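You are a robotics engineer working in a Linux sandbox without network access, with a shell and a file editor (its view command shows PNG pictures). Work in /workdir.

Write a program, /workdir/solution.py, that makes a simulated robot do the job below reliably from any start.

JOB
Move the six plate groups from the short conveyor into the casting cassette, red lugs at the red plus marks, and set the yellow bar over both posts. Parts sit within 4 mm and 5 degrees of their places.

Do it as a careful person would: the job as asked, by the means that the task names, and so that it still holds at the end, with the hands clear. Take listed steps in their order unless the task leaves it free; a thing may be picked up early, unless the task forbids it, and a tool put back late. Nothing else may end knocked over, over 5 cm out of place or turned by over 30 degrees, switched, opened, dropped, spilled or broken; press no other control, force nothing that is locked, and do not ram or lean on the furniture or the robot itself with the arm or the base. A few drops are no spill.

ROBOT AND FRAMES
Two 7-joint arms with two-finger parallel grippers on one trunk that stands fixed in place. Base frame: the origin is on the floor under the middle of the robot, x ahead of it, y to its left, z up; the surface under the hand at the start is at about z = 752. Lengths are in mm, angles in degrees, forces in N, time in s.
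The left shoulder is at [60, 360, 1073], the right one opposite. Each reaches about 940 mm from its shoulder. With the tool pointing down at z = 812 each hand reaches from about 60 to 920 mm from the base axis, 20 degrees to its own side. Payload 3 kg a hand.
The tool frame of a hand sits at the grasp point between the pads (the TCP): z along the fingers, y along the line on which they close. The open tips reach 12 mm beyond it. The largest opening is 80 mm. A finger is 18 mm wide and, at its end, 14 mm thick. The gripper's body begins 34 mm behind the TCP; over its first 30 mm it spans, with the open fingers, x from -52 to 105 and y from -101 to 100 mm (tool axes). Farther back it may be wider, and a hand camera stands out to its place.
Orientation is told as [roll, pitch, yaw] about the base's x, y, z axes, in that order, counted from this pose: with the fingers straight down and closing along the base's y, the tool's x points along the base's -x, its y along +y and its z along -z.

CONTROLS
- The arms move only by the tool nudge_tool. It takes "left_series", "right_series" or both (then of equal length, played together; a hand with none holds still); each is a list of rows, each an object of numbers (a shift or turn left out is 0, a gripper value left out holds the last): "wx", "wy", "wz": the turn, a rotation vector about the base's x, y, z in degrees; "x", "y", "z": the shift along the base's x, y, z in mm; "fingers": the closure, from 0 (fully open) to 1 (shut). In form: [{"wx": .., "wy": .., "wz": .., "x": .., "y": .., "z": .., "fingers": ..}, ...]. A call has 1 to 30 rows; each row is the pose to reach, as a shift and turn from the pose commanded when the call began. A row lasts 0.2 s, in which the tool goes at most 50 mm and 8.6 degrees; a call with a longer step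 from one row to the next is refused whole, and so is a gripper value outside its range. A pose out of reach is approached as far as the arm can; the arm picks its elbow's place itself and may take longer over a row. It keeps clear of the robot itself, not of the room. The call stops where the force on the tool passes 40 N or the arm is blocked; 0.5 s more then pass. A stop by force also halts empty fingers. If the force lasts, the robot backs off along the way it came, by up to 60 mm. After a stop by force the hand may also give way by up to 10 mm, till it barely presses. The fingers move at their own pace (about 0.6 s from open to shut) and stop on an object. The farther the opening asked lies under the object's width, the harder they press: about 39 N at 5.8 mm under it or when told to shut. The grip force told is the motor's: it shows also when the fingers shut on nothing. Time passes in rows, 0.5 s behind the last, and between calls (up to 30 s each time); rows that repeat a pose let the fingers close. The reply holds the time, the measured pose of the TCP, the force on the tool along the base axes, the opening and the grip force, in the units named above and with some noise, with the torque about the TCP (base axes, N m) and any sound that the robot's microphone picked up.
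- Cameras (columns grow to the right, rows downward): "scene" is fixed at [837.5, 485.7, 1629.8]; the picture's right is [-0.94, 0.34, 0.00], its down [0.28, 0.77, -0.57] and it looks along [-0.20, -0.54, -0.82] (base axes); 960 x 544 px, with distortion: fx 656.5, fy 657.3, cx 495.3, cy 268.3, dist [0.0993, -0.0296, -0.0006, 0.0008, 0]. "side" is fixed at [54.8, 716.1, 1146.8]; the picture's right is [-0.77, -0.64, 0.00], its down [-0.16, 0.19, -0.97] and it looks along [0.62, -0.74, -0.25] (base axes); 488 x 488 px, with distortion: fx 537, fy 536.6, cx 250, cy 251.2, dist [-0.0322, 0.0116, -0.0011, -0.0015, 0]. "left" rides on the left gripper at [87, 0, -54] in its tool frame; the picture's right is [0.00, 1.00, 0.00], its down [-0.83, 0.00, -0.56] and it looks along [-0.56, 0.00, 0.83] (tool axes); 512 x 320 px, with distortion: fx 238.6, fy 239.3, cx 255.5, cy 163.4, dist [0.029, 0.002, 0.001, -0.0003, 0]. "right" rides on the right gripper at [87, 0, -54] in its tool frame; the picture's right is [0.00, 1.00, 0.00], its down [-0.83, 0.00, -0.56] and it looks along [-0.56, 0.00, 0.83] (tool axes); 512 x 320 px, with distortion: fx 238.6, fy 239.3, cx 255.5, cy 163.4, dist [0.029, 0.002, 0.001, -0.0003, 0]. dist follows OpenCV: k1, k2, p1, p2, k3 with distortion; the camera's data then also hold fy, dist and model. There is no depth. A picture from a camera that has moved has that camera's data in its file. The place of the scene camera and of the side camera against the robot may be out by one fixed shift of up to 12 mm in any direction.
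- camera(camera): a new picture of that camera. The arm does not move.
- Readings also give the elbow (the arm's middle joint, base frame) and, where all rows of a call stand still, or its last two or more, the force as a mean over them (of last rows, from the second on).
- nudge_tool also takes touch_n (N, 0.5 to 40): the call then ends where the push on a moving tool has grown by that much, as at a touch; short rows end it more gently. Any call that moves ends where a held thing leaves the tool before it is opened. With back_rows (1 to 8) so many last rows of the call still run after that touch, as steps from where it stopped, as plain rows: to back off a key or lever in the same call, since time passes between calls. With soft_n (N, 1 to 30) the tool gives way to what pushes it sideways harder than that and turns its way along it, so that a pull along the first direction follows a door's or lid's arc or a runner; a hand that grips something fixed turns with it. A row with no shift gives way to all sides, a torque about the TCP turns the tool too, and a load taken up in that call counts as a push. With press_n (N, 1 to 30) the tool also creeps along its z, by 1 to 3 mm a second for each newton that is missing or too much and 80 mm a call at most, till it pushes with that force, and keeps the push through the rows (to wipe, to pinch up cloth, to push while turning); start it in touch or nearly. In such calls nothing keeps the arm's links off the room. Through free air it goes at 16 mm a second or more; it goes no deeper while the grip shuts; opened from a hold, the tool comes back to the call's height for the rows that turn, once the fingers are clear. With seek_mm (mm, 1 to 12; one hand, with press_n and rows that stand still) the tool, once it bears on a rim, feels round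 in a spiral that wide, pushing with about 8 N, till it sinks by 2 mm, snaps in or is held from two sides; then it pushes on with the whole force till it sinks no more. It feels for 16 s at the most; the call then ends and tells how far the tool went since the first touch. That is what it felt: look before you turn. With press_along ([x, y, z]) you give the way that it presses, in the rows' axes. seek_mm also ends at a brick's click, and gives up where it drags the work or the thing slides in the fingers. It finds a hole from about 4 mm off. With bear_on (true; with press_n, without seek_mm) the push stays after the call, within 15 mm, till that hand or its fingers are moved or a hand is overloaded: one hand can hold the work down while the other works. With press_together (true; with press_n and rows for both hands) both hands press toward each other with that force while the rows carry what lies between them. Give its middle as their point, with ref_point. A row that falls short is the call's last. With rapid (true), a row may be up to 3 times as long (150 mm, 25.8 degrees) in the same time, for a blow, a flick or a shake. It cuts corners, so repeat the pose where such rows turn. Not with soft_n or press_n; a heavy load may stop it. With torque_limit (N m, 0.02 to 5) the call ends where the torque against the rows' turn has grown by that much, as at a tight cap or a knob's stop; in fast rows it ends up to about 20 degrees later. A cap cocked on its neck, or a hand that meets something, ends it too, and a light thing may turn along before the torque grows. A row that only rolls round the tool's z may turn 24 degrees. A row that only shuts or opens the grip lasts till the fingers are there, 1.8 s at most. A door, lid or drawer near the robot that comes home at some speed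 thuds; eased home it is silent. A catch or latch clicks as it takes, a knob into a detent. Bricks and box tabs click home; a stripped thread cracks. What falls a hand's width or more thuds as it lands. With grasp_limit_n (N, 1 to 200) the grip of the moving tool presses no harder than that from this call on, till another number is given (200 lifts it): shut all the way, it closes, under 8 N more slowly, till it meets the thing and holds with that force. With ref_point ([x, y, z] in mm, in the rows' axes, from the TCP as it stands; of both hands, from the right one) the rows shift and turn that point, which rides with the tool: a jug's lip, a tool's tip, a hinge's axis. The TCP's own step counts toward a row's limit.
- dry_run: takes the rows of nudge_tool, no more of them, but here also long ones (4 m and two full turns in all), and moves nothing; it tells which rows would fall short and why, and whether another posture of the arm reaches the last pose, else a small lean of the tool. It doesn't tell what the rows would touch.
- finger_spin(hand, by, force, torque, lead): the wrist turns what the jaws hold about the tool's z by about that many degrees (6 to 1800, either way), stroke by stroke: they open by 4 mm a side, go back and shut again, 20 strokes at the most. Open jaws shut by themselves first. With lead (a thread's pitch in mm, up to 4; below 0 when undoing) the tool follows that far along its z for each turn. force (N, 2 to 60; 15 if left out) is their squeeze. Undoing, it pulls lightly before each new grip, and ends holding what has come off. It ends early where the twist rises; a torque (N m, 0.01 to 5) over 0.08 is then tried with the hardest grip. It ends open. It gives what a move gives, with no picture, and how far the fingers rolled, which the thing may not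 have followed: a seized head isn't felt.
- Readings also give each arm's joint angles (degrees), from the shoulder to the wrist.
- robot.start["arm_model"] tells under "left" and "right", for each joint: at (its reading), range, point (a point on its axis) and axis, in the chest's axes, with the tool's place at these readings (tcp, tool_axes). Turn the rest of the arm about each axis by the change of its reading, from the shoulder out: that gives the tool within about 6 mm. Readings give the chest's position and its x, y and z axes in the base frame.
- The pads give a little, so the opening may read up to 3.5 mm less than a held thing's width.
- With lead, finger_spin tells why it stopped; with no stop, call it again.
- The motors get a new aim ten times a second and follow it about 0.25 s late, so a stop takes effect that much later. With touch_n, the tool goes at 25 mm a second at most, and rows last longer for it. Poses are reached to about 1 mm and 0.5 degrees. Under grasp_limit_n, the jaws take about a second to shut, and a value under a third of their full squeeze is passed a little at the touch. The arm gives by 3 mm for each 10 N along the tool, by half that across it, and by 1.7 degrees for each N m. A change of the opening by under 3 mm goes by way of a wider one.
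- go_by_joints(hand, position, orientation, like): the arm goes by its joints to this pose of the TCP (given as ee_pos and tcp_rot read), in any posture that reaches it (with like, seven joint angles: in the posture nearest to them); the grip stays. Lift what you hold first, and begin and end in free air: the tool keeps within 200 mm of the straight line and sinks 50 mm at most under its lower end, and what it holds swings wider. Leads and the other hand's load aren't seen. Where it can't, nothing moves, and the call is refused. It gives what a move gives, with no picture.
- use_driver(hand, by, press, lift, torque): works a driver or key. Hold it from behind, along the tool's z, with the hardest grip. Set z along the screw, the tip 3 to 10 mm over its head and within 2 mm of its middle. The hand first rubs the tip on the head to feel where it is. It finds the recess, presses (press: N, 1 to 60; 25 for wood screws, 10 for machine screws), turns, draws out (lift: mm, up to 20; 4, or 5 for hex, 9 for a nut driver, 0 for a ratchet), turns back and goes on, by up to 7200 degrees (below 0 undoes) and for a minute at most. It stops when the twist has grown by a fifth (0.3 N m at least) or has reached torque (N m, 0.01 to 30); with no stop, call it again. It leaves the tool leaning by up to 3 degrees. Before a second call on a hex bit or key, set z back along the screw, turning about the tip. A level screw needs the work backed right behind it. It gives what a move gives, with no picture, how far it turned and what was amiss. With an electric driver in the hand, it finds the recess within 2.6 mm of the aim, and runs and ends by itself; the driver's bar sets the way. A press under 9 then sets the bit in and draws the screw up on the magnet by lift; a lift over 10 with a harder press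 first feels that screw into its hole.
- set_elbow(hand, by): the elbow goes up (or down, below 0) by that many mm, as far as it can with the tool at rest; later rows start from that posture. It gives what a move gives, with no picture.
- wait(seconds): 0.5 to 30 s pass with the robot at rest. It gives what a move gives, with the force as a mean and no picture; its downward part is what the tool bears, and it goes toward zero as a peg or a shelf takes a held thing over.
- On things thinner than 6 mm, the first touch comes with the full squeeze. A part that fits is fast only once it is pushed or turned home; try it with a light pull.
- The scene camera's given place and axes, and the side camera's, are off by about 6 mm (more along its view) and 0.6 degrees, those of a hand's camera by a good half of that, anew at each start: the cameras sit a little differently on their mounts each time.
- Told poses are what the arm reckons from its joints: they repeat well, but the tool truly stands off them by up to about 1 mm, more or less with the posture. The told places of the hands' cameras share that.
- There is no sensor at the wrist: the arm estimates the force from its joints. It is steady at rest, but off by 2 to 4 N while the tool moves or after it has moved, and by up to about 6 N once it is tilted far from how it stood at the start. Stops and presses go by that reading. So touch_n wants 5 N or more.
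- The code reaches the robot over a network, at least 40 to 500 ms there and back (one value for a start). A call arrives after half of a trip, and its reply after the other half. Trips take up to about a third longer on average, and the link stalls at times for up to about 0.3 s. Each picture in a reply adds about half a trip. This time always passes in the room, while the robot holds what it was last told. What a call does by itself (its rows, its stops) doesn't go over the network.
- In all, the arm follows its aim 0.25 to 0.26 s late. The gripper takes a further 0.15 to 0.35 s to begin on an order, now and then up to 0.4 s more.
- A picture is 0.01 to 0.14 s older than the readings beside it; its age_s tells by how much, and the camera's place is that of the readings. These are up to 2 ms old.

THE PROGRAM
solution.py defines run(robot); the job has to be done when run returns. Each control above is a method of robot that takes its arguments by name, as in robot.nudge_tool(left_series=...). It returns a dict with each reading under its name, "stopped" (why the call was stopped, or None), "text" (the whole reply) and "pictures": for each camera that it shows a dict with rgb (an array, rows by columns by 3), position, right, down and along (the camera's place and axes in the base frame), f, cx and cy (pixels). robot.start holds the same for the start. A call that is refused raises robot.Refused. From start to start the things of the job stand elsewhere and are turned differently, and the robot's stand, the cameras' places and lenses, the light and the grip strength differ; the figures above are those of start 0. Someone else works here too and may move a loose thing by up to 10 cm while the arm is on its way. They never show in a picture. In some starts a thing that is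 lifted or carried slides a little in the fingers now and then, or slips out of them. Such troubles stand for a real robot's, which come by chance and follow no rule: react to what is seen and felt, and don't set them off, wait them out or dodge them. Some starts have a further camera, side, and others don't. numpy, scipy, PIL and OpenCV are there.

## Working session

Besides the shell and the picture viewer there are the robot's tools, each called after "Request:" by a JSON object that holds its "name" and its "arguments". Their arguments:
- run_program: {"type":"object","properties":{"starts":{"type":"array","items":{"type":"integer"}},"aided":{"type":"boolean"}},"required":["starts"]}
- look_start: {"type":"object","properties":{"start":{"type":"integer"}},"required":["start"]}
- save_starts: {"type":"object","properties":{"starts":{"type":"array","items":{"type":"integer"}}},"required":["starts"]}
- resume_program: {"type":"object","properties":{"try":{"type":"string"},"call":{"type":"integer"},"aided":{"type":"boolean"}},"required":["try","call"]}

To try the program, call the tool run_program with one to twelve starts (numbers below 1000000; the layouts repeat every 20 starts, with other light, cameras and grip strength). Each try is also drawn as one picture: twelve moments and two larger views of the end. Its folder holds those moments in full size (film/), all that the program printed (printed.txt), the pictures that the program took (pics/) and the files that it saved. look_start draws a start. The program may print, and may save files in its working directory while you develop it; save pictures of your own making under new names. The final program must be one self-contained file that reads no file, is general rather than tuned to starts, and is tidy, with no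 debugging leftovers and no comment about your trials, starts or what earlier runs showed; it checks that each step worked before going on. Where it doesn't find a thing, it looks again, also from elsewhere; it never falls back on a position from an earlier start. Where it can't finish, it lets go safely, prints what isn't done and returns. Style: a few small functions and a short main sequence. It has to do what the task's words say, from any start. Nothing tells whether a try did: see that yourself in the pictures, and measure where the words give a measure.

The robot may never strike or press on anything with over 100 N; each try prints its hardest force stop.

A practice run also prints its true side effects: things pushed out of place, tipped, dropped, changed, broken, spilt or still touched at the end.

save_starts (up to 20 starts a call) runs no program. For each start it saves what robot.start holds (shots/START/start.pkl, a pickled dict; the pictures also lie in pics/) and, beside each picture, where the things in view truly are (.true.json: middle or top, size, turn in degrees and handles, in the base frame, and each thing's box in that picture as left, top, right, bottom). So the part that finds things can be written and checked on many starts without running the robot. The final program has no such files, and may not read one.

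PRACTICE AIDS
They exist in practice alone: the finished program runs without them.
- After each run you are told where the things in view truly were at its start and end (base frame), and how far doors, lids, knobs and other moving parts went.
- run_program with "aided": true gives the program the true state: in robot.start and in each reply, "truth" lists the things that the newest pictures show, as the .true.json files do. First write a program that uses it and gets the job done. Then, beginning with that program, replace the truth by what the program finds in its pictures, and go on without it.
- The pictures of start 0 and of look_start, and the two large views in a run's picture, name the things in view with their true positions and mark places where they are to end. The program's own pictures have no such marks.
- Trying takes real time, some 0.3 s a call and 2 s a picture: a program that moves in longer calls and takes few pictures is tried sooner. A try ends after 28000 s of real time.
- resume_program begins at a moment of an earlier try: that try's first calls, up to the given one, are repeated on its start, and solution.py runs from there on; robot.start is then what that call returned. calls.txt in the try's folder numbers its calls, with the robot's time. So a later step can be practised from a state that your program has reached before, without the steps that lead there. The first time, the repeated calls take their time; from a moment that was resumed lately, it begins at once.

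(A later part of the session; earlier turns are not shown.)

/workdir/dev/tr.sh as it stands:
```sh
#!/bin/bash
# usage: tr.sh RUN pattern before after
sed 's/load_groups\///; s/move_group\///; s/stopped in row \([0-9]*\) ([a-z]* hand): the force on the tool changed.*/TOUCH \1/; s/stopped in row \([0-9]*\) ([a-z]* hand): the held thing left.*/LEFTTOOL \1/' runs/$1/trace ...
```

Request:
{"name": "run_program", "arguments": {"starts": [49,1099,4,0,13,17], "aided": true}}

```text
start 49: the program ran to its end; ended at 808 s after 252 calls; force stops 0; side effects: none; picture: runs/041_start49/film.png
truly, at the start (base frame, mm): red-tipped plate group middle [665.0, 150.0, 873.0], turned 0.0 degrees; red-tipped plate group middle [668.0, 50.0, 873.0], turned 3.0 degrees; red-tipped plate group middle [665.0, -50.0, 873.0], turned 0.0 degrees; red-tipped plate group middle [665.0, -150.0, 873.0], turned 0.0 degrees; red-tipped plate group middle [665.0, -250.0, 873.0], turned 0.0 degrees; red-tipped plate group middle [665.0, -350.0, 873.0], turned 0.0 degrees; hold-down bar middle [345.0, -39.0, 766.0], turned -89.0 degrees; leaflet middle [876.0, -100.0, 1073.0], turned -90.0 degrees
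truly, at the end (base frame, mm): red-tipped plate group middle [475.0, 101.0, 827.0], turned 0.0 degrees; red-tipped plate group middle [475.0, 20.0, 827.0], turned 180.0 degrees; red-tipped plate group middle [476.0, -59.0, 827.0], turned 0.0 degrees; red-tipped plate group middle [475.0, -140.0, 827.0], turned 180.0 degrees; red-tipped plate group middle [475.0, -220.0, 827.0], turned 0.0 degrees; red-tipped plate group middle [475.0, -301.0, 827.0], turned 180.0 degrees; hold-down bar middle [475.0, -101.0, 914.0], turned -90.0 degrees; push-in vent plug middle [380.0, 533.0, 758.0], turned -90.0 degrees; blue connector middle [355.0, -620.0, 756.0], turned 0.0 degrees; cell link middle [475.0, 495.0, 751.0], turned 0.0 degrees; cell link middle [475.0, 545.0, 751.0], turned 0.0 degrees; cell link middle [475.0, 445.0, 751.0], turned 0.0 degrees; cell link middle [475.0, 595.0, 751.0], turned 0.0 degrees
Looking again: the bar's handle slipped out of the fingers
Looking again: the bar's handle slipped out of the fingers
Done: six groups sit in the cassette and the bar lies over both posts.
cpu 63 pictures 60

start 1099: the program ran to its end; ended at 960 s after 333 calls; force stops 0; side effects: none; picture: runs/041_start1099/film.png
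truly, at the start (base frame, mm): red-tipped plate group middle [665.0, 200.0, 873.0], turned 0.0 degrees; red-tipped plate group middle [665.0, 100.0, 873.0], turned 0.0 degrees; red-tipped plate group middle [665.0, 0.0, 873.0], turned 0.0 degrees; red-tipped plate group middle [665.0, -100.0, 873.0], turned 0.0 degrees; red-tipped plate group middle [665.0, -200.0, 873.0], turned 0.0 degrees; red-tipped plate group middle [665.0, -300.0, 873.0], turned 0.0 degrees; hold-down bar middle [338.0, -23.0, 766.0], turned -91.0 degrees; cell link middle [475.0, 445.0, 751.0], turned 0.0 degrees; cell link middle [475.0, 495.0, 751.0], turned 0.0 degrees; leaflet middle [870.0, -47.0, 1073.0], turned -90.0 degrees; motorcycle battery cover middle [595.0, 545.0, 753.0], turned -90.0 degrees; cell link middle [475.0, 545.0, 751.0], turned 0.0 degrees
truly, at the end (base frame, mm): red-tipped plate group middle [475.0, 150.0, 827.0], turned 0.0 degrees; red-tipped plate group middle [476.0, 69.0, 827.0], turned 180.0 degrees; red-tipped plate group middle [474.0, -10.0, 827.0], turned 0.0 degrees; red-tipped plate group middle [474.0, -90.0, 827.0], turned 180.0 degrees; red-tipped plate group middle [476.0, -170.0, 827.0], turned 0.0 degrees; red-tipped plate group middle [474.0, -250.0, 827.0], turned 180.0 degrees; hold-down bar middle [475.0, -51.0, 914.0], turned -90.0 degrees; push-in vent plug middle [380.0, 583.0, 758.0], turned -90.0 degrees; blue connector middle [355.0, -570.0, 756.0], turned 0.0 degrees; red connector middle [345.0, -625.0, 756.0], turned 0.0 degrees; cell link middle [475.0, 495.0, 751.0], turned 0.0 degrees; cell link middle [475.0, 545.0, 751.0], turned 0.0 degrees; blue lead middle [490.0, -572.0, 749.0]; cell link middle [475.0, 445.0,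 751.0], turned 0.0 degrees; cell link middle [475.0, 595.0, 751.0], turned 0.0 degrees
Looking again: the right hand was stopped: stopped in row 8 (right hand): the held thing left the tool; the commanded pose is now the measured one
Looking again: a group does not go into its pocket
Looking again: the bar's handle slipped out of the fingers
Looking again: the bar's handle slipped out of the fingers
Done: six groups sit in the cassette and the bar lies over both posts.
cpu 143 pictures 80

start 4: the program ran to its end; ended at 688 s after 250 calls; force stops 0; side effects: none; picture: runs/041_start4/film.png
truly, at the start (base frame, mm): red-tipped plate group middle [721.0, 99.0, 873.0], turned 0.0 degrees; red-tipped plate group middle [715.0, 0.0, 873.0], turned 0.0 degrees; red-tipped plate group middle [715.0, -100.0, 873.0], turned 0.0 degrees; red-tipped plate group middle [715.0, -200.0, 873.0], turned 0.0 degrees; red-tipped plate group middle [715.0, -300.0, 873.0], turned 0.0 degrees; red-tipped plate group middle [715.0, -400.0, 873.0], turned 0.0 degrees; hold-down bar middle [378.0, -173.0, 766.0], turned -87.0 degrees; push-in vent plug middle [430.0, 483.0, 758.0], turned -90.0 degrees; cell link middle [525.0, 545.0, 751.0], turned 0.0 degrees; motorcycle battery case middle [565.0, 720.0, 797.0], turned -90.0 degrees; cell link middle [525.0, 495.0, 751.0], turned 0.0 degrees; cell link middle [525.0, 445.0, 751.0], turned 0.0 degrees; cell link middle [525.0, 395.0, 751.0], turned 0.0 degrees; cell link middle [525.0, 345.0, 751.0], turned 0.0 degrees; motorcycle battery cover middle [645.0, 445.0, 753.0], turned -90.0 degrees
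truly, at the end (base frame, mm): red-tipped plate group middle [525.0, 49.0, 827.0], turned 0.0 degrees; red-tipped plate group middle [526.0, -30.0, 827.0], turned 180.0 degrees; red-tipped plate group middle [526.0, -109.0, 827.0], turned 0.0 degrees; red-tipped plate group middle [525.0, -190.0, 827.0], turned 180.0 degrees; red-tipped plate group middle [526.0, -271.0, 827.0], turned 0.0 degrees; red-tipped plate group middle [526.0, -349.0, 827.0], turned 180.0 degrees; hold-down bar middle [525.0, -150.0, 914.0], turned -90.0 degrees; push-in vent plug middle [430.0, 483.0, 758.0], turned -90.0 degrees; blue connector middle [405.0, -670.0, 756.0], turned 0.0 degrees; cell link middle [525.0, 495.0, 751.0], turned 0.0 degrees; cell link middle [525.0, 545.0, 751.0], turned 0.0 degrees
Looking again: the bar's handle slipped out of the fingers
Looking again: the bar's handle slipped out of the fingers
Done: six groups sit in the cassette and the bar lies over both posts.
cpu 64 pictures 60

start 0: the program ran to its end; ended at 877 s after 296 calls; force stops 1, the hardest at 40 N; side effects: none; picture: runs/041_start0/film.png
truly, at the start (base frame, mm): red-tipped plate group middle [765.0, 250.0, 873.0], turned 0.0 degrees; red-tipped plate group middle [765.0, 150.0, 873.0], turned 0.0 degrees; red-tipped plate group middle [765.0, 50.0, 873.0], turned 0.0 degrees; red-tipped plate group middle [762.0, -49.0, 873.0], turned 1.0 degrees; red-tipped plate group middle [765.0, -150.0, 873.0], turned 0.0 degrees; red-tipped plate group middle [765.0, -250.0, 873.0], turned 0.0 degrees; hold-down bar middle [440.0, -13.0, 766.0], turned -92.0 degrees; cell link middle [575.0, 495.0, 751.0], turned 0.0 degrees; cell link middle [575.0,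 545.0, 751.0], turned 0.0 degrees; cell link middle [575.0, 595.0, 751.0], turned 0.0 degrees; motorcycle battery cover middle [695.0, 595.0, 753.0], turned -90.0 degrees; leaflet middle [976.0, 0.0, 1073.0], turned -90.0 degrees; blue lead middle [590.0, -522.0, 749.0]; blue connector middle [725.0, -520.0, 756.0], turned 180.0 degrees; cell link middle [575.0, 645.0, 751.0], turned 0.0 degrees
truly, at the end (base frame, mm): red-tipped plate group middle [575.0, 201.0, 827.0], turned 0.0 degrees; red-tipped plate group middle [575.0, 121.0, 827.0], turned -180.0 degrees; red-tipped plate group middle [575.0, 41.0, 827.0], turned 0.0 degrees; red-tipped plate group middle [576.0, -41.0, 827.0], turned 180.0 degrees; red-tipped plate group middle [574.0, -119.0, 827.0], turned 0.0 degrees; red-tipped plate group middle [574.0, -200.0, 827.0], turned -179.0 degrees; hold-down bar middle [574.0, -7.0, 901.0], turned -91.0 degrees; blue connector middle [455.0, -520.0, 756.0], turned 0.0 degrees; red connector middle [445.0, -575.0, 756.0], turned 0.0 degrees; push-in vent plug middle [480.0, 633.0, 758.0], turned -90.0 degrees
Looking again: the bar's handle slipped out of the fingers
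Looking again: the bar does not go over the posts
Looking again: the bar is not where it should be
Looking again: the bar is not to be seen
Looking again: the bar is not where it should be
Looking again: the bar is not to be seen
Looking again: the bar is not where it should be
Looking again: the bar is not to be seen
Not done: the groups were loaded, but the bar is not seen over them on both posts.
cpu 83 pictures 78

start 13: the program ran to its end; ended at 862 s after 278 calls; force stops 1, the hardest at 40 N; side effects: cas bar on the floor; picture: runs/041_start13/film.png
truly, at the start (base frame, mm): red-tipped plate group middle [665.0, 250.0, 873.0], turned 0.0 degrees; red-tipped plate group middle [665.0, 150.0, 873.0], turned 0.0 degrees; red-tipped plate group middle [665.0, 50.0, 873.0], turned 0.0 degrees; red-tipped plate group middle [665.0, -50.0, 873.0], turned 0.0 degrees; red-tipped plate group middle [665.0, -150.0, 873.0], turned 0.0 degrees; red-tipped plate group middle [665.0, -250.0, 873.0], turned 0.0 degrees; hold-down bar middle [332.0, 2.0, 766.0], turned -91.0 degrees; red connector middle [345.0, -575.0, 756.0], turned 0.0 degrees; blue connector middle [355.0, -520.0, 756.0], turned 0.0 degrees; red lead middle [480.0, -577.0, 749.0]; blue lead middle [490.0, -522.0, 749.0]; red connector middle [615.0, -575.0, 756.0], turned 180.0 degrees; cell link middle [475.0, 495.0, 751.0], turned 0.0 degrees; leaflet middle [876.0, 0.0, 1073.0], turned -90.0 degrees; blue connector middle [625.0, -520.0, 756.0], turned 180.0 degrees; cell link middle [475.0, 545.0, 751.0], turned 0.0 degrees
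truly, at the end (base frame, mm): red-tipped plate group middle [474.0, 200.0, 827.0], turned 0.0 degrees; red-tipped plate group middle [476.0, 119.0, 827.0], turned -180.0 degrees; red-tipped plate group middle [474.0, 40.0, 827.0], turned 0.0 degrees; red-tipped plate group middle [475.0, -40.0, 827.0], turned -180.0 degrees; red-tipped plate group middle [476.0, -119.0, 827.0], turned 0.0 degrees; red-tipped plate group middle [475.0, -200.0, 827.0], turned -180.0 degrees; hold-down bar middle [289.0, -46.0, 26.0], turned -116.0 degrees; blue connector middle [355.0, -520.0, 756.0], turned 0.0 degrees; red connector middle [345.0, -575.0, 756.0], turned 0.0 degrees; push-in vent plug middle [380.0, 632.0, 758.0], turned -90.0 degrees; cell link middle [475.0, 545.0, 751.0], turned 0.0 degrees; cell link middle [475.0, 495.0, 751.0], turned 0.0 degrees; blue lead middle [490.0, -522.0, 749.0]; red lead middle [480.0, -577.0, 749.0]; cell link middle [475.0, 595.0, 751.0], turned 0.0 degrees
Looking again: the bar's handle slipped out of the fingers
Looking again: the bar's handle slipped out of the fingers
Looking again: the bar is not where it should be
Looking again: the bar is not where it should be
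Looking again: the bar is not where it should be
Looking again: the bar is not where it should be
Looking again: the bar is not where it should be
Looking again: the bar is not where it should be
Not done: the groups were loaded, but the bar is not seen over them on both posts.
cpu 82 pictures 74

start 17: the program ran to its end; ended at 723 s after 237 calls; force stops 0; side effects: none; picture: runs/041_start17/film.png
truly, at the start (base frame, mm): red-tipped plate group middle [762.0, 250.0, 873.0], turned -3.0 degrees; red-tipped plate group middle [765.0, 150.0, 873.0], turned 0.0 degrees; red-tipped plate group middle [765.0, 50.0, 873.0], turned 0.0 degrees; red-tipped plate group middle [779.0, -50.0, 873.0], turned -3.0 degrees; red-tipped plate group middle [765.0, -150.0, 873.0], turned 0.0 degrees; red-tipped plate group middle [765.0, -250.0, 873.0], turned 0.0 degrees; hold-down bar middle [438.0, -110.0, 766.0], turned -90.0 degrees; leaflet middle [976.0, 0.0, 1073.0], turned -90.0 degrees; blue connector middle [725.0, -520.0, 756.0], turned 180.0 degrees; blue lead middle [590.0, -522.0, 749.0]
truly, at the end (base frame, mm): red-tipped plate group middle [575.0, 201.0, 827.0], turned 0.0 degrees; red-tipped plate group middle [575.0, 121.0, 827.0], turned -180.0 degrees; red-tipped plate group middle [575.0, 40.0, 827.0], turned 0.0 degrees; red-tipped plate group middle [576.0, -40.0, 827.0], turned 180.0 degrees; red-tipped plate group middle [574.0, -120.0, 827.0], turned 0.0 degrees; red-tipped plate group middle [576.0, -200.0, 827.0], turned 180.0 degrees; hold-down bar middle [574.0, -1.0, 914.0], turned -90.0 degrees; blue connector middle [455.0, -520.0, 756.0], turned 0.0 degrees; red connector middle [445.0, -575.0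, 756.0], turned 0.0 degrees; push-in vent plug middle [480.0, 632.0, 758.0], turned -90.0 degrees
Looking again: the left hand was stopped: stopped in row 9 (left hand): the held thing left the tool; the commanded pose is now the measured one
Looking again: the bar's handle slipped out of the fingers
Looking again: the right hand was stopped: stopped in row 7 (right hand): the held thing left the tool; the commanded pose is now the measured one
Done: six groups sit in the cassette and the bar lies over both posts.
cpu 95 pictures 59
```

```bash
cd /workdir; dev/tr.sh 041_start0 '.' | awk '/DROP at/{f=1} f' | grep -v "'red-'" | sed 's/set_bar\///' | sed -n 1,150p | cut -c1-170
```

```text
   DROP at row 7 {'x': -0.19697209399151916, 'y': 0.07784456372748494, 'z': 127.60899455270828, 'wx': 0.07782653003326204, 'wy': 0.07772895492596693, 'wz': -0.07194324628
497.4 #153 carry_with_both left n14 [405.7, 227.9, 937.0] [0.0, 0.3, -90.2] F [-0.2, 2.7, -3.0] gap 28.1 38.7 DROP by the wrapper 
      with right [405.8, -11.9, 972.0] [0.1, -0.2, 89.9] F [0.2, 2.3, -0.2] gap 0.0 30.6
      truth ('hold', (405.0, -3.0, 867.0), -90.0, 21)
499.7 #154 carry_with_both/release_bar right n4 [405.8, -11.9, 972.0] [0.1, -0.2, 89.9] F [0.1, 2.2, -0.1] gap 44.2 0.0  
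502.6 #155 carry_with_both/release_bar right n10 [406.5, -11.8, 1072.2] [0.1, -0.2, 89.9] F [-0.6, 2.0, -0.1] gap 44.2 0.1  
504.0 #156  left n3 [405.7, 228.1, 937.0] [0.0, 0.1, -90.2] F [0.6, 1.0, -3.3] gap 28.1 39.2  
506.3 #157  left n7 [406.6, 228.0, 937.1] [0.0, 0.1, -90.3] F [-0.2, 1.4, -3.4] gap 28.1 39.6  
      truth ('hold', (406.0, -3.0, 867.0), -90.0, 21)
513.9 #158  left n30 [406.0, 228.6, 795.8] [0.0, 0.6, -90.0] F [-0.1, 2.6, -2.0] gap 28.1 38.6  
      truth ('hold', (406.0, -12.0, 790.0), -90.0, 5)
516.3 #159  left n7 [406.7, 228.5, 771.1] [-0.1, 0.4, -90.1] F [-0.1, 1.4, -0.6] gap 28.1 38.5  
      truth ('hold', (406.0, -12.0, 777.0), -90.0, 2)
519.1 #160  left n4 [406.8, 228.5, 771.7] [-0.3, 0.1, -90.1] F [-0.5, 1.5, -1.1] gap 43.9 0.1  
      truth ('hold', (406.0, -11.0, 766.0), -90.0, 0)
523.0 #161  left n15 [406.7, 228.2, 1052.0] [0.0, 0.1, -90.1] F [0.1, 2.3, -0.5] gap 43.9 0.0  
528.1 #162 set_bar right n21 [399.6, -520.0, 1180.4] [-0.2, 0.2, -0.1] F [-1.1, 1.5, -0.2] gap 44.2 0.0  
533.4 #163 set_bar left n22 [644.9, 209.8, 1172.1] [0.1, 8.1, -0.3] F [0.2, 2.8, 0.0] gap 43.9 0.0  
533.4 #164 picture 39 set_bar
537.1 #165 set_bar left n12 [575.7, 200.9, 1282.4] [-0.2, 9.9, 0.3] F [-0.6, 2.2, -0.2] gap 43.9 0.1  
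537.1 #166 picture 40 set_bar
542.1 #167 set_bar left n18 [400.3, 519.5, 1180.0] [0.0, 0.3, -0.3] F [0.3, 2.0, -0.7] gap 43.9 0.1  
546.6 #168 set_bar right n18 [645.0, -209.8, 1171.3] [0.1, 7.9, -0.1] F [0.3, 1.6, 0.4] gap 44.2 0.1  
546.6 #169 picture 41 set_bar
550.5 #170 set_bar right n12 [574.8, -199.5, 1282.7] [0.0, 9.8, -0.1] F [1.5, 2.5, 0.0] gap 44.2 0.1  
550.5 #171 picture 42 set_bar
   fit lies_on_posts/fit yellow 0.14 centre [577.4, -3.0, 902.1] [-3.2, -6.8, 91.0] moved [-0.2, -3.9, -11.8, -3.2, -6.8, 1.1]
   fit find_bar/fit yellow 0.97 centre [407.2, -9.7, 766.2] [3.1, -0.2, 89.8] moved [-17.9, 13.2, 0.1, 3.1, -0.2, -0.2]
   fit find_bar/fit yellow 0.97 centre [407.2, -9.7, 766.2] [3.1, -0.2, 89.8] moved [10.1, 25.2, -74.9, 3.1, -0.2, -0.2]
   fit find_bar/fit yellow 0.74 centre [423.5, -44.8, 911.0] [0.6, 7.2, 90.9] moved [43.6, 23.7, -11.0, 0.6, 7.2, 0.9]
   fit find_bar/fit yellow 0.97 centre [407.0, -9.3, 766.0] [0.0, 0.0, 89.9] moved [0.3, -1.2, 0.0, 0.0, 0.0, 0.0]
555.4 #172 grip_bar right n4 [574.8, -199.6, 1282.7] [0.0, 9.8, -0.1] F [0.6, 2.4, 0.2] gap 44.2 0.1  
560.9 #173 grip_bar right n23 [406.9, -9.2, 913.8] [0.1, 0.2, 90.0] F [-0.2, 1.7, 0.4] gap 44.2 0.1  
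560.9 #174 picture 43 grip_bar/confirm_bar
   fit grip_bar/confirm_bar/fit yellow 0.97 centre [405.8, -10.0, 766.0] [0.0, 0.0, 89.7] moved [-0.7, 1.1, 0.0, 0.0, 0.0, -0.2]
563.9 #175 grip_bar right n8 [405.7, -9.8, 813.7] [0.0, -0.2, 89.5] F [-0.6, 1.5, -0.2] gap 44.2 0.1  
566.6 #176 grip_bar right n9 [405.5, -9.7, 784.2] [0.2, 0.3, 90.0] F [0.1, 1.6, 0.7] gap 44.2 0.0  
568.7 #177 grip_bar right n4 [405.7, -9.9, 784.2] [0.2, 0.3, 90.0] F [0.9, 1.5, 1.1] gap 17.8 39.1  
570.5 #178 carry_with_both left n4 [400.2, 519.5, 1180.0] [0.0, 0.3, -0.3] F [-0.7, 1.7, 0.4] gap 49.8 0.1  
576.7 #179 carry_with_both left n25 [406.2, 230.5, 812.4] [0.2, -0.2, -89.9] F [-1.2, 1.8, 0.8] gap 49.8 0.1  
      truth ('hold', (405.0, -11.0, 766.0), -90.0, 0)
579.4 #180 carry_with_both right n9 [405.9, -10.5, 807.7] [-0.4, 0.0, 89.6] F [-1.5, 2.3, -3.9] gap 17.8 39.3  
      truth ('hold', (406.0, -11.0, 790.0), -90.0, 0)
582.7 #181 carry_with_both left n12 [405.5, 229.8, 771.2] [-0.1, 0.0, -90.3] F [0.2, 1.3, -0.6] gap 49.8 0.1  
      truth ('hold', (406.0, -11.0, 790.0), -90.0, 1)
584.8 #182 carry_with_both left n4 [405.8, 229.9, 771.4] [-0.1, -0.1, -90.2] F [1.4, 3.0, -0.4] gap 28.1 39.2  
      truth ('hold', (406.0, -11.0, 789.0), -90.0, 0)
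   DROP at row 17 {'x': 112.84422531967124, 'y': 7.407322660616055, 'z': 164.66870728205356, 'wx': 0.0005036803939352529, 'wy': 0.2999995773968773, 'wz': 0.00760815373318
591.5 #183 carry_with_both left n24 [569.2, 241.2, 936.8] [-1.0, -0.2, -91.0] F [3.6, 2.1, -3.9] gap 28.1 39.6 DROP by the wrapper 
      with right [564.3, 1.4, 972.3] [0.6, 0.1, 89.5] F [-11.0, 2.1, -0.5] gap 17.8 38.7
      truth ('hold', (564.0, -1.0, 937.0), -92.0, 5)
593.6 #184 carry_with_both/release_bar left n4 [568.8, 240.2, 936.0] [-0.3, 0.1, -90.0] F [-0.3, 2.1, 0.5] gap 43.9 0.0  
      truth ('hold', (567.0, -3.0, 936.0), -92.0, 5)
596.5 #185 carry_with_both/release_bar left n10 [568.7, 239.9, 1036.7] [-0.3, 0.1, -90.1] F [-0.6, 2.7, 0.5] gap 43.9 0.0  
      truth ('hold', (568.0, -2.0, 937.0), -92.0, 5)
598.8 #186 set_bar right n7 [574.4, 0.1, 972.4] [0.0, 0.0, 89.2] F [-3.9, 4.1, -1.1] gap 18.2 39.5  
      truth ('hold', (573.0, -2.0, 937.0), -94.0, 6)
598.8 #187 picture 44 thread_bar
   fit thread_bar/fit yellow 0.82 centre [569.2, -1.5, 933.2] [0.0, 0.0, 89.2] moved [-1.7, 5.2, -21.2, 0.0, 0.0, -0.0]
601.4 #188 thread_bar right n5 [575.9, 0.1, 991.1] [0.3, -0.3, 90.1] F [-1.9, 1.8, -3.8] gap 18.2 39.4  
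      truth ('hold', (573.0, -1.0, 956.0), -93.0, 11)
604.2 #189 thread_bar right n12 [575.2, 1.5, 962.1] [0.1, 0.3, 89.8] F [0.1, 1.0, 1.3] gap 18.5 39.0 TOUCH 10
      truth ('hold', (574.0, -2.0, 927.0), -94.0, 3)
606.3 #190 thread_bar right n6 [573.8, -0.1, 989.2] [-0.2, -0.1, 90.2] F [-3.6, 1.0, -3.6] gap 18.2 38.4  
      truth ('hold', (571.0, -1.0, 954.0), -93.0, 11)
606.3 #191 picture 45 thread_bar
   fit thread_bar/fit yellow 0.66 centre [565.1, 1.7, 943.8] [-0.2, -0.1, 90.2] moved [1.8, 8.8, -27.4, 0.0, 0.0, -0.0]
609.0 #192 thread_bar right n5 [574.5, 0.3, 970.9] [-0.1, 0.2, 90.5] F [-2.8, 3.4, -2.9] gap 18.5 39.0  
      truth ('hold', (573.0, -3.0, 935.0), -93.0, 6)
610.9 #193 thread_bar right n12 [575.5, 0.3, 962.1] [0.2, 0.1, 89.7] F [-3.7, 2.3, 2.3] gap 18.5 39.1 TOUCH 5
      truth ('hold', (574.0, -3.0, 927.0), -94.0, 4)
612.6 #194 thread_bar right n4 [574.5, 0.2, 967.5] [-0.2, -0.2, 90.8] F [-3.3, -0.6, -4.6] gap 18.5 39.3  
      truth ('hold', (573.0, -3.0, 932.0), -93.0, 5)
612.6 #195 picture 46 thread_bar
   fit thread_bar/fit yellow 0.71 centre [567.4, -2.8, 932.1] [-0.2, -0.2, 90.8] moved [-3.0, 7.3, -17.3, 0.0, 0.0, -0.0]
614.9 #196 thread_bar right n4 [576.1, -0.5, 971.4] [0.1, 0.1, 90.2] F [-2.8, 2.1, -4.8] gap 18.5 39.1  
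      truth ('hold', (574.0, -3.0, 936.0), -94.0, 6)
616.8 #197 thread_bar right n12 [576.2, 0.1, 962.0] [0.2, 0.2, 88.8] F [-1.4, 1.9, 0.3] gap 18.2 38.9 TOUCH 5
      truth ('hold', (575.0, -4.0, 927.0), -94.0, 4)
618.5 #198 thread_bar right n4 [573.5, 0.5, 967.9] [-0.3, -0.2, 90.1] F [-2.2, 1.7, -4.9] gap 18.5 38.9  
      truth ('hold', (572.0, -3.0, 933.0), -93.0, 5)
618.5 #199 picture 47 thread_bar
   fit thread_bar/fit yellow 0.75 centre [566.6, -2.0, 928.7] [-0.3, -0.2, 90.1] moved [-2.6, 7.1, -21.1, -0.0, 0.0, 0.0]
620.8 #200 thread_bar right n4 [573.3, 0.6, 970.7] [0.0, -0.2, 90.1] F [-1.3, 0.4, -4.4] gap 18.2 38.4  
      truth ('hold', (571.0, -2.0, 935.0), -93.0, 6)
622.7 #201 thread_bar right n12 [573.7, 0.5, 962.3] [0.2, 0.0, 89.0] F [-1.3, 3.3, 1.4] gap 18.2 39.1 TOUCH 5
      truth ('hold', (572.0, -3.0, 927.0), -93.0, 4)
624.3 #202 thread_bar right n4 [571.2, -0.2, 967.6] [-0.1, 0.1, 90.5] F [-4.0, 0.3, -4.5] gap 18.2 38.9  
      truth ('hold', (569.0, -3.0, 932.0), -93.0, 6)
624.3 #203 picture 48 thread_bar
   fit thread_bar/fit yellow 0.75 centre [564.4, -2.7, 929.1] [-0.1, 0.1, 90.5] moved [-2.4, 6.9, -20.5, -0.0, 0.0, 0.0]
626.6 #204 thread_bar right n4 [577.6, -0.3, 969.9] [0.0, 0.1, 90.3] F [-5.5, 1.1, -4.8] gap 18.5 39.1  
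      truth ('hold', (575.0, -4.0, 935.0), -94.0, 7)
629.2 #205 thread_bar right n12 [578.1, 0.7, 949.0] [0.1, 0.2, 89.7] F [-2.9, 0.8, 2.1] gap 18.8 38.9 TOUCH 8
      truth ('hold', (577.0, -4.0, 914.0), -94.0, 2)
631.3 #206 thread_bar right n6 [577.7, -0.2, 968.0] [0.0, -0.3, 90.0] F [-4.2, -0.5, -3.3] gap 18.5 39.5  
      truth ('hold', (575.0, -4.0, 933.0), -94.0, 6)
631.3 #207 picture 49 thread_bar
   fit thread_bar/fit yellow 0.71 centre [570.7, -3.5, 936.5] [0.0, -0.3, 90.0] moved [-3.4, 7.0, -13.5, 0.0, 0.0, -0.0]
633.9 #208 thread_bar right n4 [575.5, 3.5, 970.5] [-0.3, -0.1, 90.2] F [-2.2, 1.2, -2.6] gap 18.5 38.7  
      truth ('hold', (573.0, 0.0, 935.0), -93.0, 7)
635.8 #209 thread_bar right n12 [574.9, 4.2, 962.4] [-0.2, 0.0, 89.2] F [-2.2, 0.1, 0.0] gap 18.2 39.2 TOUCH 5
      truth ('hold', (573.0, 0.0, 927.0), -93.0, 5)
637.5 #210 thread_bar right n4 [574.4, 3.1, 967.7] [0.0, 0.0, 90.3] F [-3.0, 1.3, -3.5] gap 18.2 39.1  
      truth ('hold', (572.0, 0.0, 932.0), -93.0, 6)
637.5 #211 picture 50 thread_bar
   fit thread_bar/fit yellow 0.73 centre [566.5, 1.0, 928.7] [0.0, 0.0, 90.3] moved [-2.1, 7.9, -21.0, 0.0, 0.0, -0.0]
639.9 #212 thread_bar right n4 [575.1, -3.1, 970.3] [0.4, 0.0, 90.2] F [-3.0, 3.4, -3.4] gap 18.5 39.0  
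      truth ('hold', (572.0, -6.0, 935.0), -93.0, 7)
641.6 #213 thread_bar right n12 [575.1, -2.9, 962.3] [0.5, 0.0, 89.9] F [-2.3, 1.7, 1.6] gap 18.5 39.2 TOUCH 5
      truth ('hold', (573.0, -7.0, 927.0), -93.0, 5)
643.3 #214 thread_bar right n4 [574.9, -3.1, 967.6] [-0.1, 0.0, 90.0] F [-2.3, 1.2, -4.0] gap 18.2 38.7  
      truth ('hold', (573.0, -7.0, 932.0), -93.0, 6)
644.8 #215  right n3 [574.8, -3.1, 967.6] [-0.1, 0.0, 90.0] F [-2.5, 1.3, -3.8] gap 18.2 38.7  
647.2 #216  right n13 [512.9, -4.2, 976.6] [-1.4, 0.0, 91.8] F [-2.0, 0.8, 0.1] gap 0.0 30.5 LEFTTOOL 8
      truth ('hold', (574.0, -8.0, 899.0), -90.0, 97)
652.5 #217  right n30 [515.2, -4.5, 881.2] [-1.3, 0.1, 91.7] F [0.5, 0.5, 0.0] gap 0.0 30.4 TOUCH 22
      truth ('hold', (574.0, -7.0, 901.0), -91.0, 90)
654.6 #218  right n4 [514.7, -4.4, 881.0] [-1.3, 0.1, 91.7] F [1.0, 0.8, -0.2] gap 15.8 0.1  
657.5 #219  right n10 [514.0, -4.7, 1051.8] [-1.2, 0.1, 91.7] F [-2.0, 1.4, 0.0] gap 15.8 0.0  
662.6 #220 set_bar left n21 [399.6, 519.5, 1180.1] [0.1, -0.2, -0.1] F [-0.5, 0.9, -0.3] gap 43.9 0.0  
667.9 #221 set_bar right n22 [590.1, -149.8, 1173.1] [0.2, 8.0, 0.0] F [-0.7, 1.5, 1.1] gap 15.8 0.1  
667.9 #222 picture 51 set_bar
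671.8 #223 set_bar right n12 [519.2, -138.9, 1282.2] [-0.2, 9.9, -0.1] F [0.8, 1.5, 0.2] gap 15.8 0.0  
671.8 #224 picture 52 set_bar
677.0 #225 set_bar right n19 [400.4, -520.2, 1179.5] [0.1, 0.3, -0.3] F [0.8, 1.7, 1.1] gap 15.8 0.1  
681.7 #226 set_bar left n19 [590.0, 150.5, 1172.3] [0.0, 8.0, 0.1] F [0.1, 2.4, -1.3] gap 43.9 0.1  
681.7 #227 picture 53 set_bar
685.5 #228 set_bar left n12 [520.5, 140.4, 1282.4] [-0.2, 10.1, -0.4] F [-2.0, 1.8, 0.4] gap 43.9 0.1  
685.5 #229 picture 54 set_bar
   fit lies_on_posts/fit yellow 0.54 centre [567.3, 5.7, 920.7] [0.9, 2.6, 92.0] moved [4.2, 8.1, 6.6, 0.9, 2.6, 2.1]
   fit find_bar/fit yellow 0.68 centre [570.8, 6.7, 881.8] [28.4, -0.7, 89.5] moved [-1.3, 20.5, 118.7, 28.4, -0.7, -0.5]
   fit find_bar/fit yellow 0.66 centre [567.1, 2.0, 897.2] [24.1, 0.1, 89.4] moved [-6.3, 10.5, 58.3, 24.1, 0.1, -0.6]
   fit find_bar/fit yellow 0.61 centre [565.1, -8.3, 908.9] [23.5, -2.0, 89.7] moved [0.3, 0.2, -11.1, 23.5, -2.0, -0.3]
   fit find_bar/fit yellow 0.18 centre [544.6, 7.5, 766.0] [0.0, 0.0, 89.5] moved [0.4, 13.9, 0.0, 0.0, 0.0, 0.0]
692.6 #230 grip_bar left n4 [520.5, 140.4, 1282.4] [-0.2, 10.1, -0.4] F [-2.6, 2.1, 0.8] gap 43.9 0.1  
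698.7 #231 grip_bar left n26 [579.0, 6.9, 1027.3] [-28.3, -0.1, -90.2] F [1.1, 2.3, 0.6] gap 43.9 0.1  
698.7 #232 picture 55 grip_bar/confirm_bar
   fit grip_bar/confirm_bar/fit yellow 0.54 centre [560.7, 13.4, 887.3] [-28.4, -0.3, -91.1] moved [-6.3, -11.7, 0.0, 0.0, 0.0, -0.7]
700.8 #233  left n3 [579.1, 7.0, 1027.3] [-28.3, -0.1, -90.2] F [0.4, 2.4, 0.6] gap 43.9 0.1  
702.6 #234  left n4 [579.4, 7.0, 1052.3] [-28.3, -0.1, -90.2] F [-0.9, 1.4, -2.7] gap 43.9 0.1  
708.4 #235 set_bar left n25 [634.7, 170.5, 1172.3] [-0.1, 8.5, 0.0] F [0.5, 2.7, 0.8] gap 43.9 0.1  
708.4 #236 picture 56 set_bar
712.2 #237 set_bar left n12 [565.7, 160.1, 1281.8] [-0.1, 9.8, -0.3] F [-0.5, 2.1, -1.5] gap 43.9 0.1  
712.2 #238 picture 57 set_bar
717.5 #239 set_bar left n19 [399.9, 520.1, 1180.3] [0.3, 0.1, -0.2] F [0.4, 2.1, 0.3] gap 43.9 0.0  
722.2 #240 set_bar right n19 [634.4, -169.9, 1171.8] [-0.1, 7.7, 0.1] F [-0.3, 1.9, -0.4] gap 15.8 0.0  
722.2 #241 picture 58 set_bar
726.0 #242 set_bar right n12 [565.2, -159.6, 1282.5] [0.1, 10.0, 0.1] F [0.4, 1.6, 1.4] gap 15.8 0.0  
726.0 #243 picture 59 set_bar
```

```bash
cd /workdir && dev/tr.sh 041_start13 '.' | awk '/DROP at/{n++} n>=2' | grep -v "'red-'" | sed 's/set_bar\///' | sed -n 1,60p | cut -c1-170; for s in 49 1099 4 17; do echo == $s; dev/tr.sh 041_start$s "DROP at|truth \('hold|with right" | awk '/DROP at/{f=1} f' | cut -c1-140 | head -40; done
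```

```text
   DROP at row 15 {'x': 74.87780846244652, 'y': -1.3289286889434127, 'z': 164.28161897072755, 'wx': -0.1999999912060644, 'wy': 7.26384999339704e-05, 'wz': -0.041618752504
588.7 #183 carry_with_both left n22 [436.0, -0.1, 972.0] [-0.2, 0.1, -90.1] F [-0.9, -0.4, -0.3] gap 0.0 29.5 DROP by the wrapper 
      with right [433.8, -239.0, 937.3] [1.0, 0.6, 92.3] F [-12.9, 0.2, 2.2] gap 32.8 37.4
      truth ('hold', (369.0, -14.0, 867.0), -74.0, 21)
590.9 #184 carry_with_both/release_bar left n4 [435.8, 0.2, 972.4] [-0.1, 0.1, -90.1] F [-0.8, -0.4, 0.0] gap 44.4 0.1  
593.6 #185 carry_with_both/release_bar left n9 [435.7, 0.1, 1072.8] [0.0, 0.0, -90.1] F [0.8, 0.2, -0.4] gap 44.4 0.2  
595.1 #186  right n3 [434.0, -238.9, 937.4] [1.0, 0.6, 92.3] F [-11.8, -0.3, 1.9] gap 32.8 37.5  
597.8 #187  right n8 [472.3, -241.1, 936.6] [0.1, -0.3, 91.1] F [-17.2, -2.5, 3.8] gap 39.7 38.5  
      truth ('hold', (361.0, -25.0, 892.0), -63.0, 14)
599.8 #188  right n30 [472.7, -241.8, 926.0] [0.5, -0.3, 93.1] F [-8.5, -1.1, 2.4] gap 39.1 37.5 TOUCH 6
      truth ('hold', (356.0, -27.0, 893.0), -61.0, 12)
601.7 #189  right n4 [473.6, -241.0, 929.1] [0.4, -0.1, 94.2] F [-2.3, 2.7, 4.2] gap 55.1 0.1 stopped in row 1 (right hand): the force on the tool passed its limit at 40 
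      truth ('hold', (338.0, -37.0, 843.0), -56.0, 31)
604.2 #190  right n8 [472.9, -242.5, 1049.7] [0.6, -0.4, 94.2] F [-0.9, 0.2, -0.8] gap 56.3 0.0  {'heard': 'thud'}
      truth ('hold', (289.0, -46.0, 26.0), -116.0, 0)
609.3 #191 set_bar left n21 [400.2, 520.1, 1180.0] [0.2, 0.0, 0.0] F [0.4, -0.1, 0.0] gap 44.4 0.1  
614.6 #192 set_bar right n22 [489.5, -149.9, 1172.8] [-0.3, 7.9, 0.0] F [0.0, 0.6, -1.9] gap 56.3 0.0  
614.6 #193 picture 44 set_bar
618.5 #194 set_bar right n12 [419.0, -140.8, 1281.3] [0.3, 10.2, -0.1] F [-0.5, 0.8, -1.3] gap 56.3 0.0  
618.5 #195 picture 45 set_bar
623.5 #196 set_bar right n18 [399.5, -519.6, 1179.9] [-0.1, 0.0, 0.0] F [-0.4, 0.6, -0.6] gap 56.3 0.0  
628.0 #197 set_bar left n18 [488.7, 149.7, 1171.8] [-0.1, 7.7, 0.1] F [-0.4, -0.2, -0.3] gap 44.4 0.0  
628.0 #198 picture 46 set_bar
631.9 #199 set_bar left n12 [419.4, 139.3, 1282.3] [-0.1, 10.1, -0.1] F [-0.2, -0.1, -1.0] gap 44.4 0.2  
631.9 #200 picture 47 set_bar
   fit lies_on_posts/fit yellow 0.36 centre [472.4, 2.8, 941.1] [-7.6, 0.7, 89.8] moved [2.8, -1.7, 27.3, -7.6, 0.7, -0.2]
   fit find_bar/fit yellow 0.75 centre [306.0, 10.3, 850.0] [-20.1, 4.8, 89.6] moved [4.5, -20.7, 85.7, -20.1, 4.8, -0.4]
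   fit find_bar/fit yellow 0.31 centre [682.6, 11.7, 908.6] [9.1, 2.6, 86.3] moved [11.1, 59.8, 67.9, 9.1, 2.6, -3.7]
   fit find_bar/fit yellow 0.55 centre [347.7, -55.9, 844.9] [-9.9, 2.5, 94.3] moved [-64.4, 0.2, -76.7, -9.9, 2.5, 2.3]
   fit find_bar/fit yellow 0.72 centre [313.2, -31.1, 766.0] [0.0, 0.0, 89.9] moved [-39.3, 1.4, 0.0, 0.0, 0.0, 0.3]
638.3 #201 grip_bar left n4 [419.4, 139.3, 1282.3] [-0.1, 10.1, -0.1] F [-0.1, -0.1, -0.8] gap 44.4 0.0  
644.2 #202 grip_bar left n25 [300.1, 11.7, 996.6] [20.0, -4.6, -90.5] F [0.2, -0.5, 0.2] gap 44.4 0.1  
644.2 #203 picture 48 grip_bar/confirm_bar
   fit grip_bar/confirm_bar/fit yellow 0.69 centre [298.0, -0.1, 848.0] [19.7, -6.0, -87.0] moved [10.3, -8.4, -0.0, -0.0, 0.0, 3.7]
646.4 #204  left n3 [300.0, 11.8, 996.7] [20.0, -4.6, -90.5] F [0.2, -0.6, 0.2] gap 44.4 0.0  
648.5 #205  left n6 [300.0, 12.1, 1052.2] [20.0, -4.6, -90.5] F [-0.3, 0.0, -0.1] gap 44.4 0.0  
654.4 #206 set_bar left n25 [534.6, 169.8, 1171.9] [0.2, 7.9, -0.2] F [-0.3, -1.3, -0.9] gap 44.4 0.1  
654.4 #207 picture 49 set_bar
658.2 #208 set_bar left n12 [464.1, 159.8, 1281.9] [-0.1, 10.1, 0.2] F [-0.8, 0.2, -0.9] gap 44.4 0.1  
658.2 #209 picture 50 set_bar
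663.3 #210 set_bar left n18 [400.2, 519.9, 1180.1] [-0.1, 0.3, -0.1] F [-0.2, -0.7, 0.0] gap 44.4 0.1  
667.8 #211 set_bar right n18 [533.8, -170.2, 1172.4] [0.1, 7.7, -0.1] F [-0.7, 1.0, 0.6] gap 56.3 0.1  
667.8 #212 picture 51 set_bar
671.6 #213 set_bar right n12 [464.2, -160.5, 1281.5] [0.0, 10.1, -0.1] F [0.9, 0.9, -1.1] gap 56.3 0.1  
671.6 #214 picture 52 set_bar
   fit lies_on_posts/fit yellow 0.28 centre [472.4, -0.4, 945.8] [-4.6, -0.2, 89.3] moved [0.0, -0.3, 31.9, -4.6, -0.2, -0.7]
   fit find_bar/fit yellow 0.73 centre [312.5, -6.2, 844.3] [-15.3, 9.7, 92.8] moved [-17.8, -17.4, 79.6, -15.3, 9.7, 2.8]
   fit find_bar/fit yellow 0.72 centre [327.2, 1.8, 954.3] [-12.6, 19.1, 94.5] moved [2.3, -19.4, 115.4, -12.6, 19.1, 4.5]
   fit find_bar/fit yellow 0.67 centre [381.3, -8.9, 991.3] [-28.7, 5.8, 84.4] moved [23.9, -27.3, 72.6, -28.7, 5.8, -5.6]
   fit find_bar/fit yellow 0.72 centre [316.5, -46.4, 766.0] [0.0, 0.0, 93.4] moved [-36.1, 4.9, 0.0, 0.0, 0.0, 0.6]
677.7 #215 shift_bar/grip_bar right n4 [464.2, -160.5, 1281.5] [0.0, 10.1, -0.1] F [0.7, 0.7, -0.7] gap 44.4 0.0  
683.9 #216 shift_bar/grip_bar right n27 [316.3, -46.8, 917.2] [-31.3, -0.1, 93.3] F [0.8, -1.2, 0.7] gap 44.4 0.0  
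683.9 #217 picture 53 shift_bar/grip_bar/confirm_bar
   fit shift_bar/grip_bar/confirm_bar/fit yellow 0.48 centre [311.8, -46.2, 766.0] [0.0, 0.0, 92.3] moved [0.5, 4.7, 0.0, 0.0, 0.0, -1.1]
686.1 #218  right n3 [316.2, -46.7, 917.2] [-31.2, -0.1, 93.3] F [0.9, -1.0, 0.5] gap 44.4 0.1  
688.8 #219  right n9 [316.2, -46.8, 1051.6] [-31.2, -0.1, 93.3] F [1.5, 0.1, -0.3] gap 44.4 0.0  
694.9 #220 set_bar right n26 [509.5, -110.3, 1171.9] [0.0, 8.0, 0.1] F [0.0, 1.5, -1.8] gap 44.4 0.1  
694.9 #221 picture 54 set_bar
698.8 #222 set_bar right n12 [439.0, -99.8, 1281.8] [0.0, 9.8, 0.1] F [-2.2, 0.0, -1.7] gap 44.4 0.1  
698.8 #223 picture 55 set_bar
== 49
   DROP at row 9 {'x': -5.684341886080802e-14, 'y': -7.105427357601002e-15, 'z': 157.7714352028754, 'wx': 0.0, 'wy': 0.0, 'wz': -0.008640561
--
      with right [323.8, -42.8, 972.1] [0.2, -0.2, 89.7] F [-2.0, -1.1, 0.7] gap 0.0 34.7
      truth ('hold', (323.0, -35.0, 867.0), -91.0, 21)
--
      truth ('hold', (306.0, -28.0, 867.0), -90.0, 21)
--
      truth ('hold', (305.0, -37.0, 789.0), -91.0, 5)
--
      truth ('hold', (306.0, -37.0, 778.0), -90.0, 2)
--
      truth ('hold', (305.0, -35.0, 766.0), -91.0, 0)
--
      truth ('hold', (305.0, -35.0, 790.0), -91.0, 0)
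--
      truth ('hold', (305.0, -35.0, 790.0), -90.0, 0)
   DROP at row 14 {'x': 51.454444095768054, 'y': -19.790627739817722, 'z': 164.139567326063, 'wx': 0.0978794571543043, 'wy': -0.300698542344
--
      with right [407.4, -73.6, 971.8] [0.0, 0.0, 89.9] F [-1.1, -0.8, 0.6] gap 0.0 34.7
      truth ('hold', (398.0, -67.0, 872.0), -92.0, 19)
--
      truth ('hold', (314.0, -26.0, 866.0), -88.0, 20)
--
      truth ('hold', (311.0, -35.0, 788.0), -89.0, 4)
--
      truth ('hold', (311.0, -36.0, 777.0), -89.0, 2)
--
      truth ('hold', (311.0, -33.0, 766.0), -89.0, 0)
--
      truth ('hold', (313.0, -34.0, 766.0), -89.0, 0)
--
      truth ('hold', (309.0, -34.0, 767.0), -90.0, 0)
--
      truth ('hold', (308.0, -33.0, 766.0), -90.0, 0)
--
      truth ('hold', (307.0, -33.0, 766.0), -90.0, 0)
--
      truth ('hold', (307.0, -33.0, 791.0), -90.0, 0)
--
      with right [475.7, -99.5, 972.1] [-0.2, 0.2, 89.7] F [-3.5, -0.5, -3.2] gap 17.9 45.0
== 1099
   DROP at row 7 {'x': 0.15555555555550882, 'y': 0.07777777777777217, 'z': 128.04014778767134, 'wx': -0.2341233742202617, 'wy': -0.154363014
--
      with right [304.8, -20.4, 972.6] [-0.1, -0.1, 89.8] F [-1.4, -0.5, -1.3] gap 0.0 33.0
      truth ('hold', (304.0, -9.0, 868.0), -91.0, 21)
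--
      truth ('hold', (304.0, -10.0, 868.0), -91.0, 21)
--
      truth ('hold', (304.0, -10.0, 869.0), -90.0, 21)
--
      truth ('hold', (305.0, -20.0, 792.0), -90.0, 5)
--
      truth ('hold', (305.0, -20.0, 779.0), -90.0, 2)
--
      truth ('hold', (305.0, -19.0, 766.0), -90.0, 0)
--
      truth ('hold', (304.0, -19.0, 790.0), -90.0, 0)
--
      truth ('hold', (304.0, -18.0, 790.0), -90.0, 0)
   DROP at row 14 {'x': 57.21483184734268, 'y': -11.041164447428034, 'z': 164.0230471555774, 'wx': 0.10033095718256406, 'wy': 0.099667975382
--
      with right [417.5, -41.0, 971.9] [0.0, 0.0, 89.2] F [-0.6, -0.2, 0.3] gap 0.0 32.8
--
      truth ('hold', (393.0, -28.0, 867.0), -96.0, 21)
--
      truth ('hold', (393.0, -29.0, 867.0), -96.0, 21)
--
      truth ('hold', (314.0, -9.0, 867.0), -88.0, 21)
--
      truth ('hold', (311.0, -18.0, 790.0), -89.0, 5)
--
      truth ('hold', (311.0, -18.0, 779.0), -89.0, 3)
--
      truth ('hold', (312.0, -17.0, 766.0), -89.0, 0)
--
      truth ('hold', (309.0, -15.0, 767.0), -90.0, 1)
--
      truth ('hold', (311.0, -15.0, 766.0), -90.0, 0)
--
      truth ('hold', (310.0, -15.0, 766.0), -91.0, 0)
--
== 4
   DROP at row 14 {'x': 55.8065192470753, 'y': 6.75787117192462, 'z': 164.43601377254402, 'wx': 0.1004849658692018, 'wy': 0.1997566989930980
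--
      with right [468.8, -158.1, 972.2] [0.2, 0.1, 89.7] F [0.0, -0.2, 0.2] gap 0.0 18.3
--
      truth ('hold', (437.0, -147.0, 865.0), -98.0, 20)
--
      truth ('hold', (436.0, -147.0, 865.0), -98.0, 20)
--
      truth ('hold', (363.0, -164.0, 865.0), -89.0, 20)
--
      truth ('hold', (362.0, -174.0, 789.0), -89.0, 5)
--
      truth ('hold', (362.0, -174.0, 776.0), -89.0, 2)
--
      truth ('hold', (362.0, -173.0, 766.0), -89.0, 0)
--
      truth ('hold', (364.0, -173.0, 766.0), -89.0, 1)
--
      truth ('hold', (358.0, -172.0, 767.0), -90.0, 1)
--
      truth ('hold', (358.0, -172.0, 766.0), -90.0, 0)
--
      truth ('hold', (356.0, -172.0, 791.0), -90.0, 0)
--
   DROP at row 14 {'x': 56.70403848582447, 'y': 7.159743819092569, 'z': 163.63601377254406, 'wx': 0.1999975800436959, 'wy': -0.0010089497838
--
      with right [355.8, -173.2, 966.0] [-0.2, -0.3, 89.8] F [0.6, 0.8, 2.5] gap 0.0 17.7
      truth ('hold', (355.0, -163.0, 864.0), -90.0, 20)
--
      truth ('hold', (355.0, -164.0, 864.0), -90.0, 20)
--
      truth ('hold', (356.0, -173.0, 787.0), -90.0, 4)
--
      truth ('hold', (356.0, -173.0, 779.0), -90.0, 3)
--
      truth ('hold', (356.0, -171.0, 766.0), -90.0, 0)
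--
      truth ('hold', (356.0, -172.0, 766.0), -90.0, 0)
--
      truth ('hold', (356.0, -171.0, 790.0), -90.0, 0)
== 17
   DROP at row 6 {'x': 0.06666666666677656, 'y': 0.06666666666666288, 'z': 109.55873035372679, 'wx': -0.20023304323763902, 'wy': 0.065962975
--
      with right [405.3, -109.8, 966.1] [0.0, 0.4, 90.5] F [-1.1, 0.9, -0.4] gap 0.0 22.8
      truth ('hold', (406.0, -102.0, 862.0), -90.0, 20)
--
      truth ('hold', (406.0, -111.0, 785.0), -90.0, 4)
--
      truth ('hold', (406.0, -111.0, 777.0), -90.0, 2)
--
      truth ('hold', (406.0, -109.0, 766.0), -90.0, 0)
--
      truth ('hold', (406.0, -109.0, 766.0), -89.0, 0)
--
      truth ('hold', (406.0, -109.0, 790.0), -90.0, 0)
--
   DROP at row 18 {'x': 107.0583737650802, 'y': 68.9868402885219, 'z': 163.9380955305902, 'wx': 0.10026501775758993, 'wy': -0.09973425475596
--
      with right [557.6, -9.2, 971.0] [0.2, -0.2, 90.1] F [-5.3, -0.5, 0.1] gap 17.9 29.1
      truth ('hold', (557.0, -11.0, 934.0), -90.0, 4)
--
      truth ('hold', (559.0, -11.0, 934.0), -91.0, 4)
--
      truth ('hold', (542.0, -7.0, 916.0), -90.0, 41)
--
      truth ('hold', (544.0, -7.0, 916.0), -90.0, 32)
--
      truth ('hold', (575.0, 0.0, 953.0), -90.0, 0)
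--
      truth ('hold', (575.0, -1.0, 951.0), -90.0, 0)
--
      truth ('hold', (574.0, -1.0, 914.0), -90.0, 0)
```

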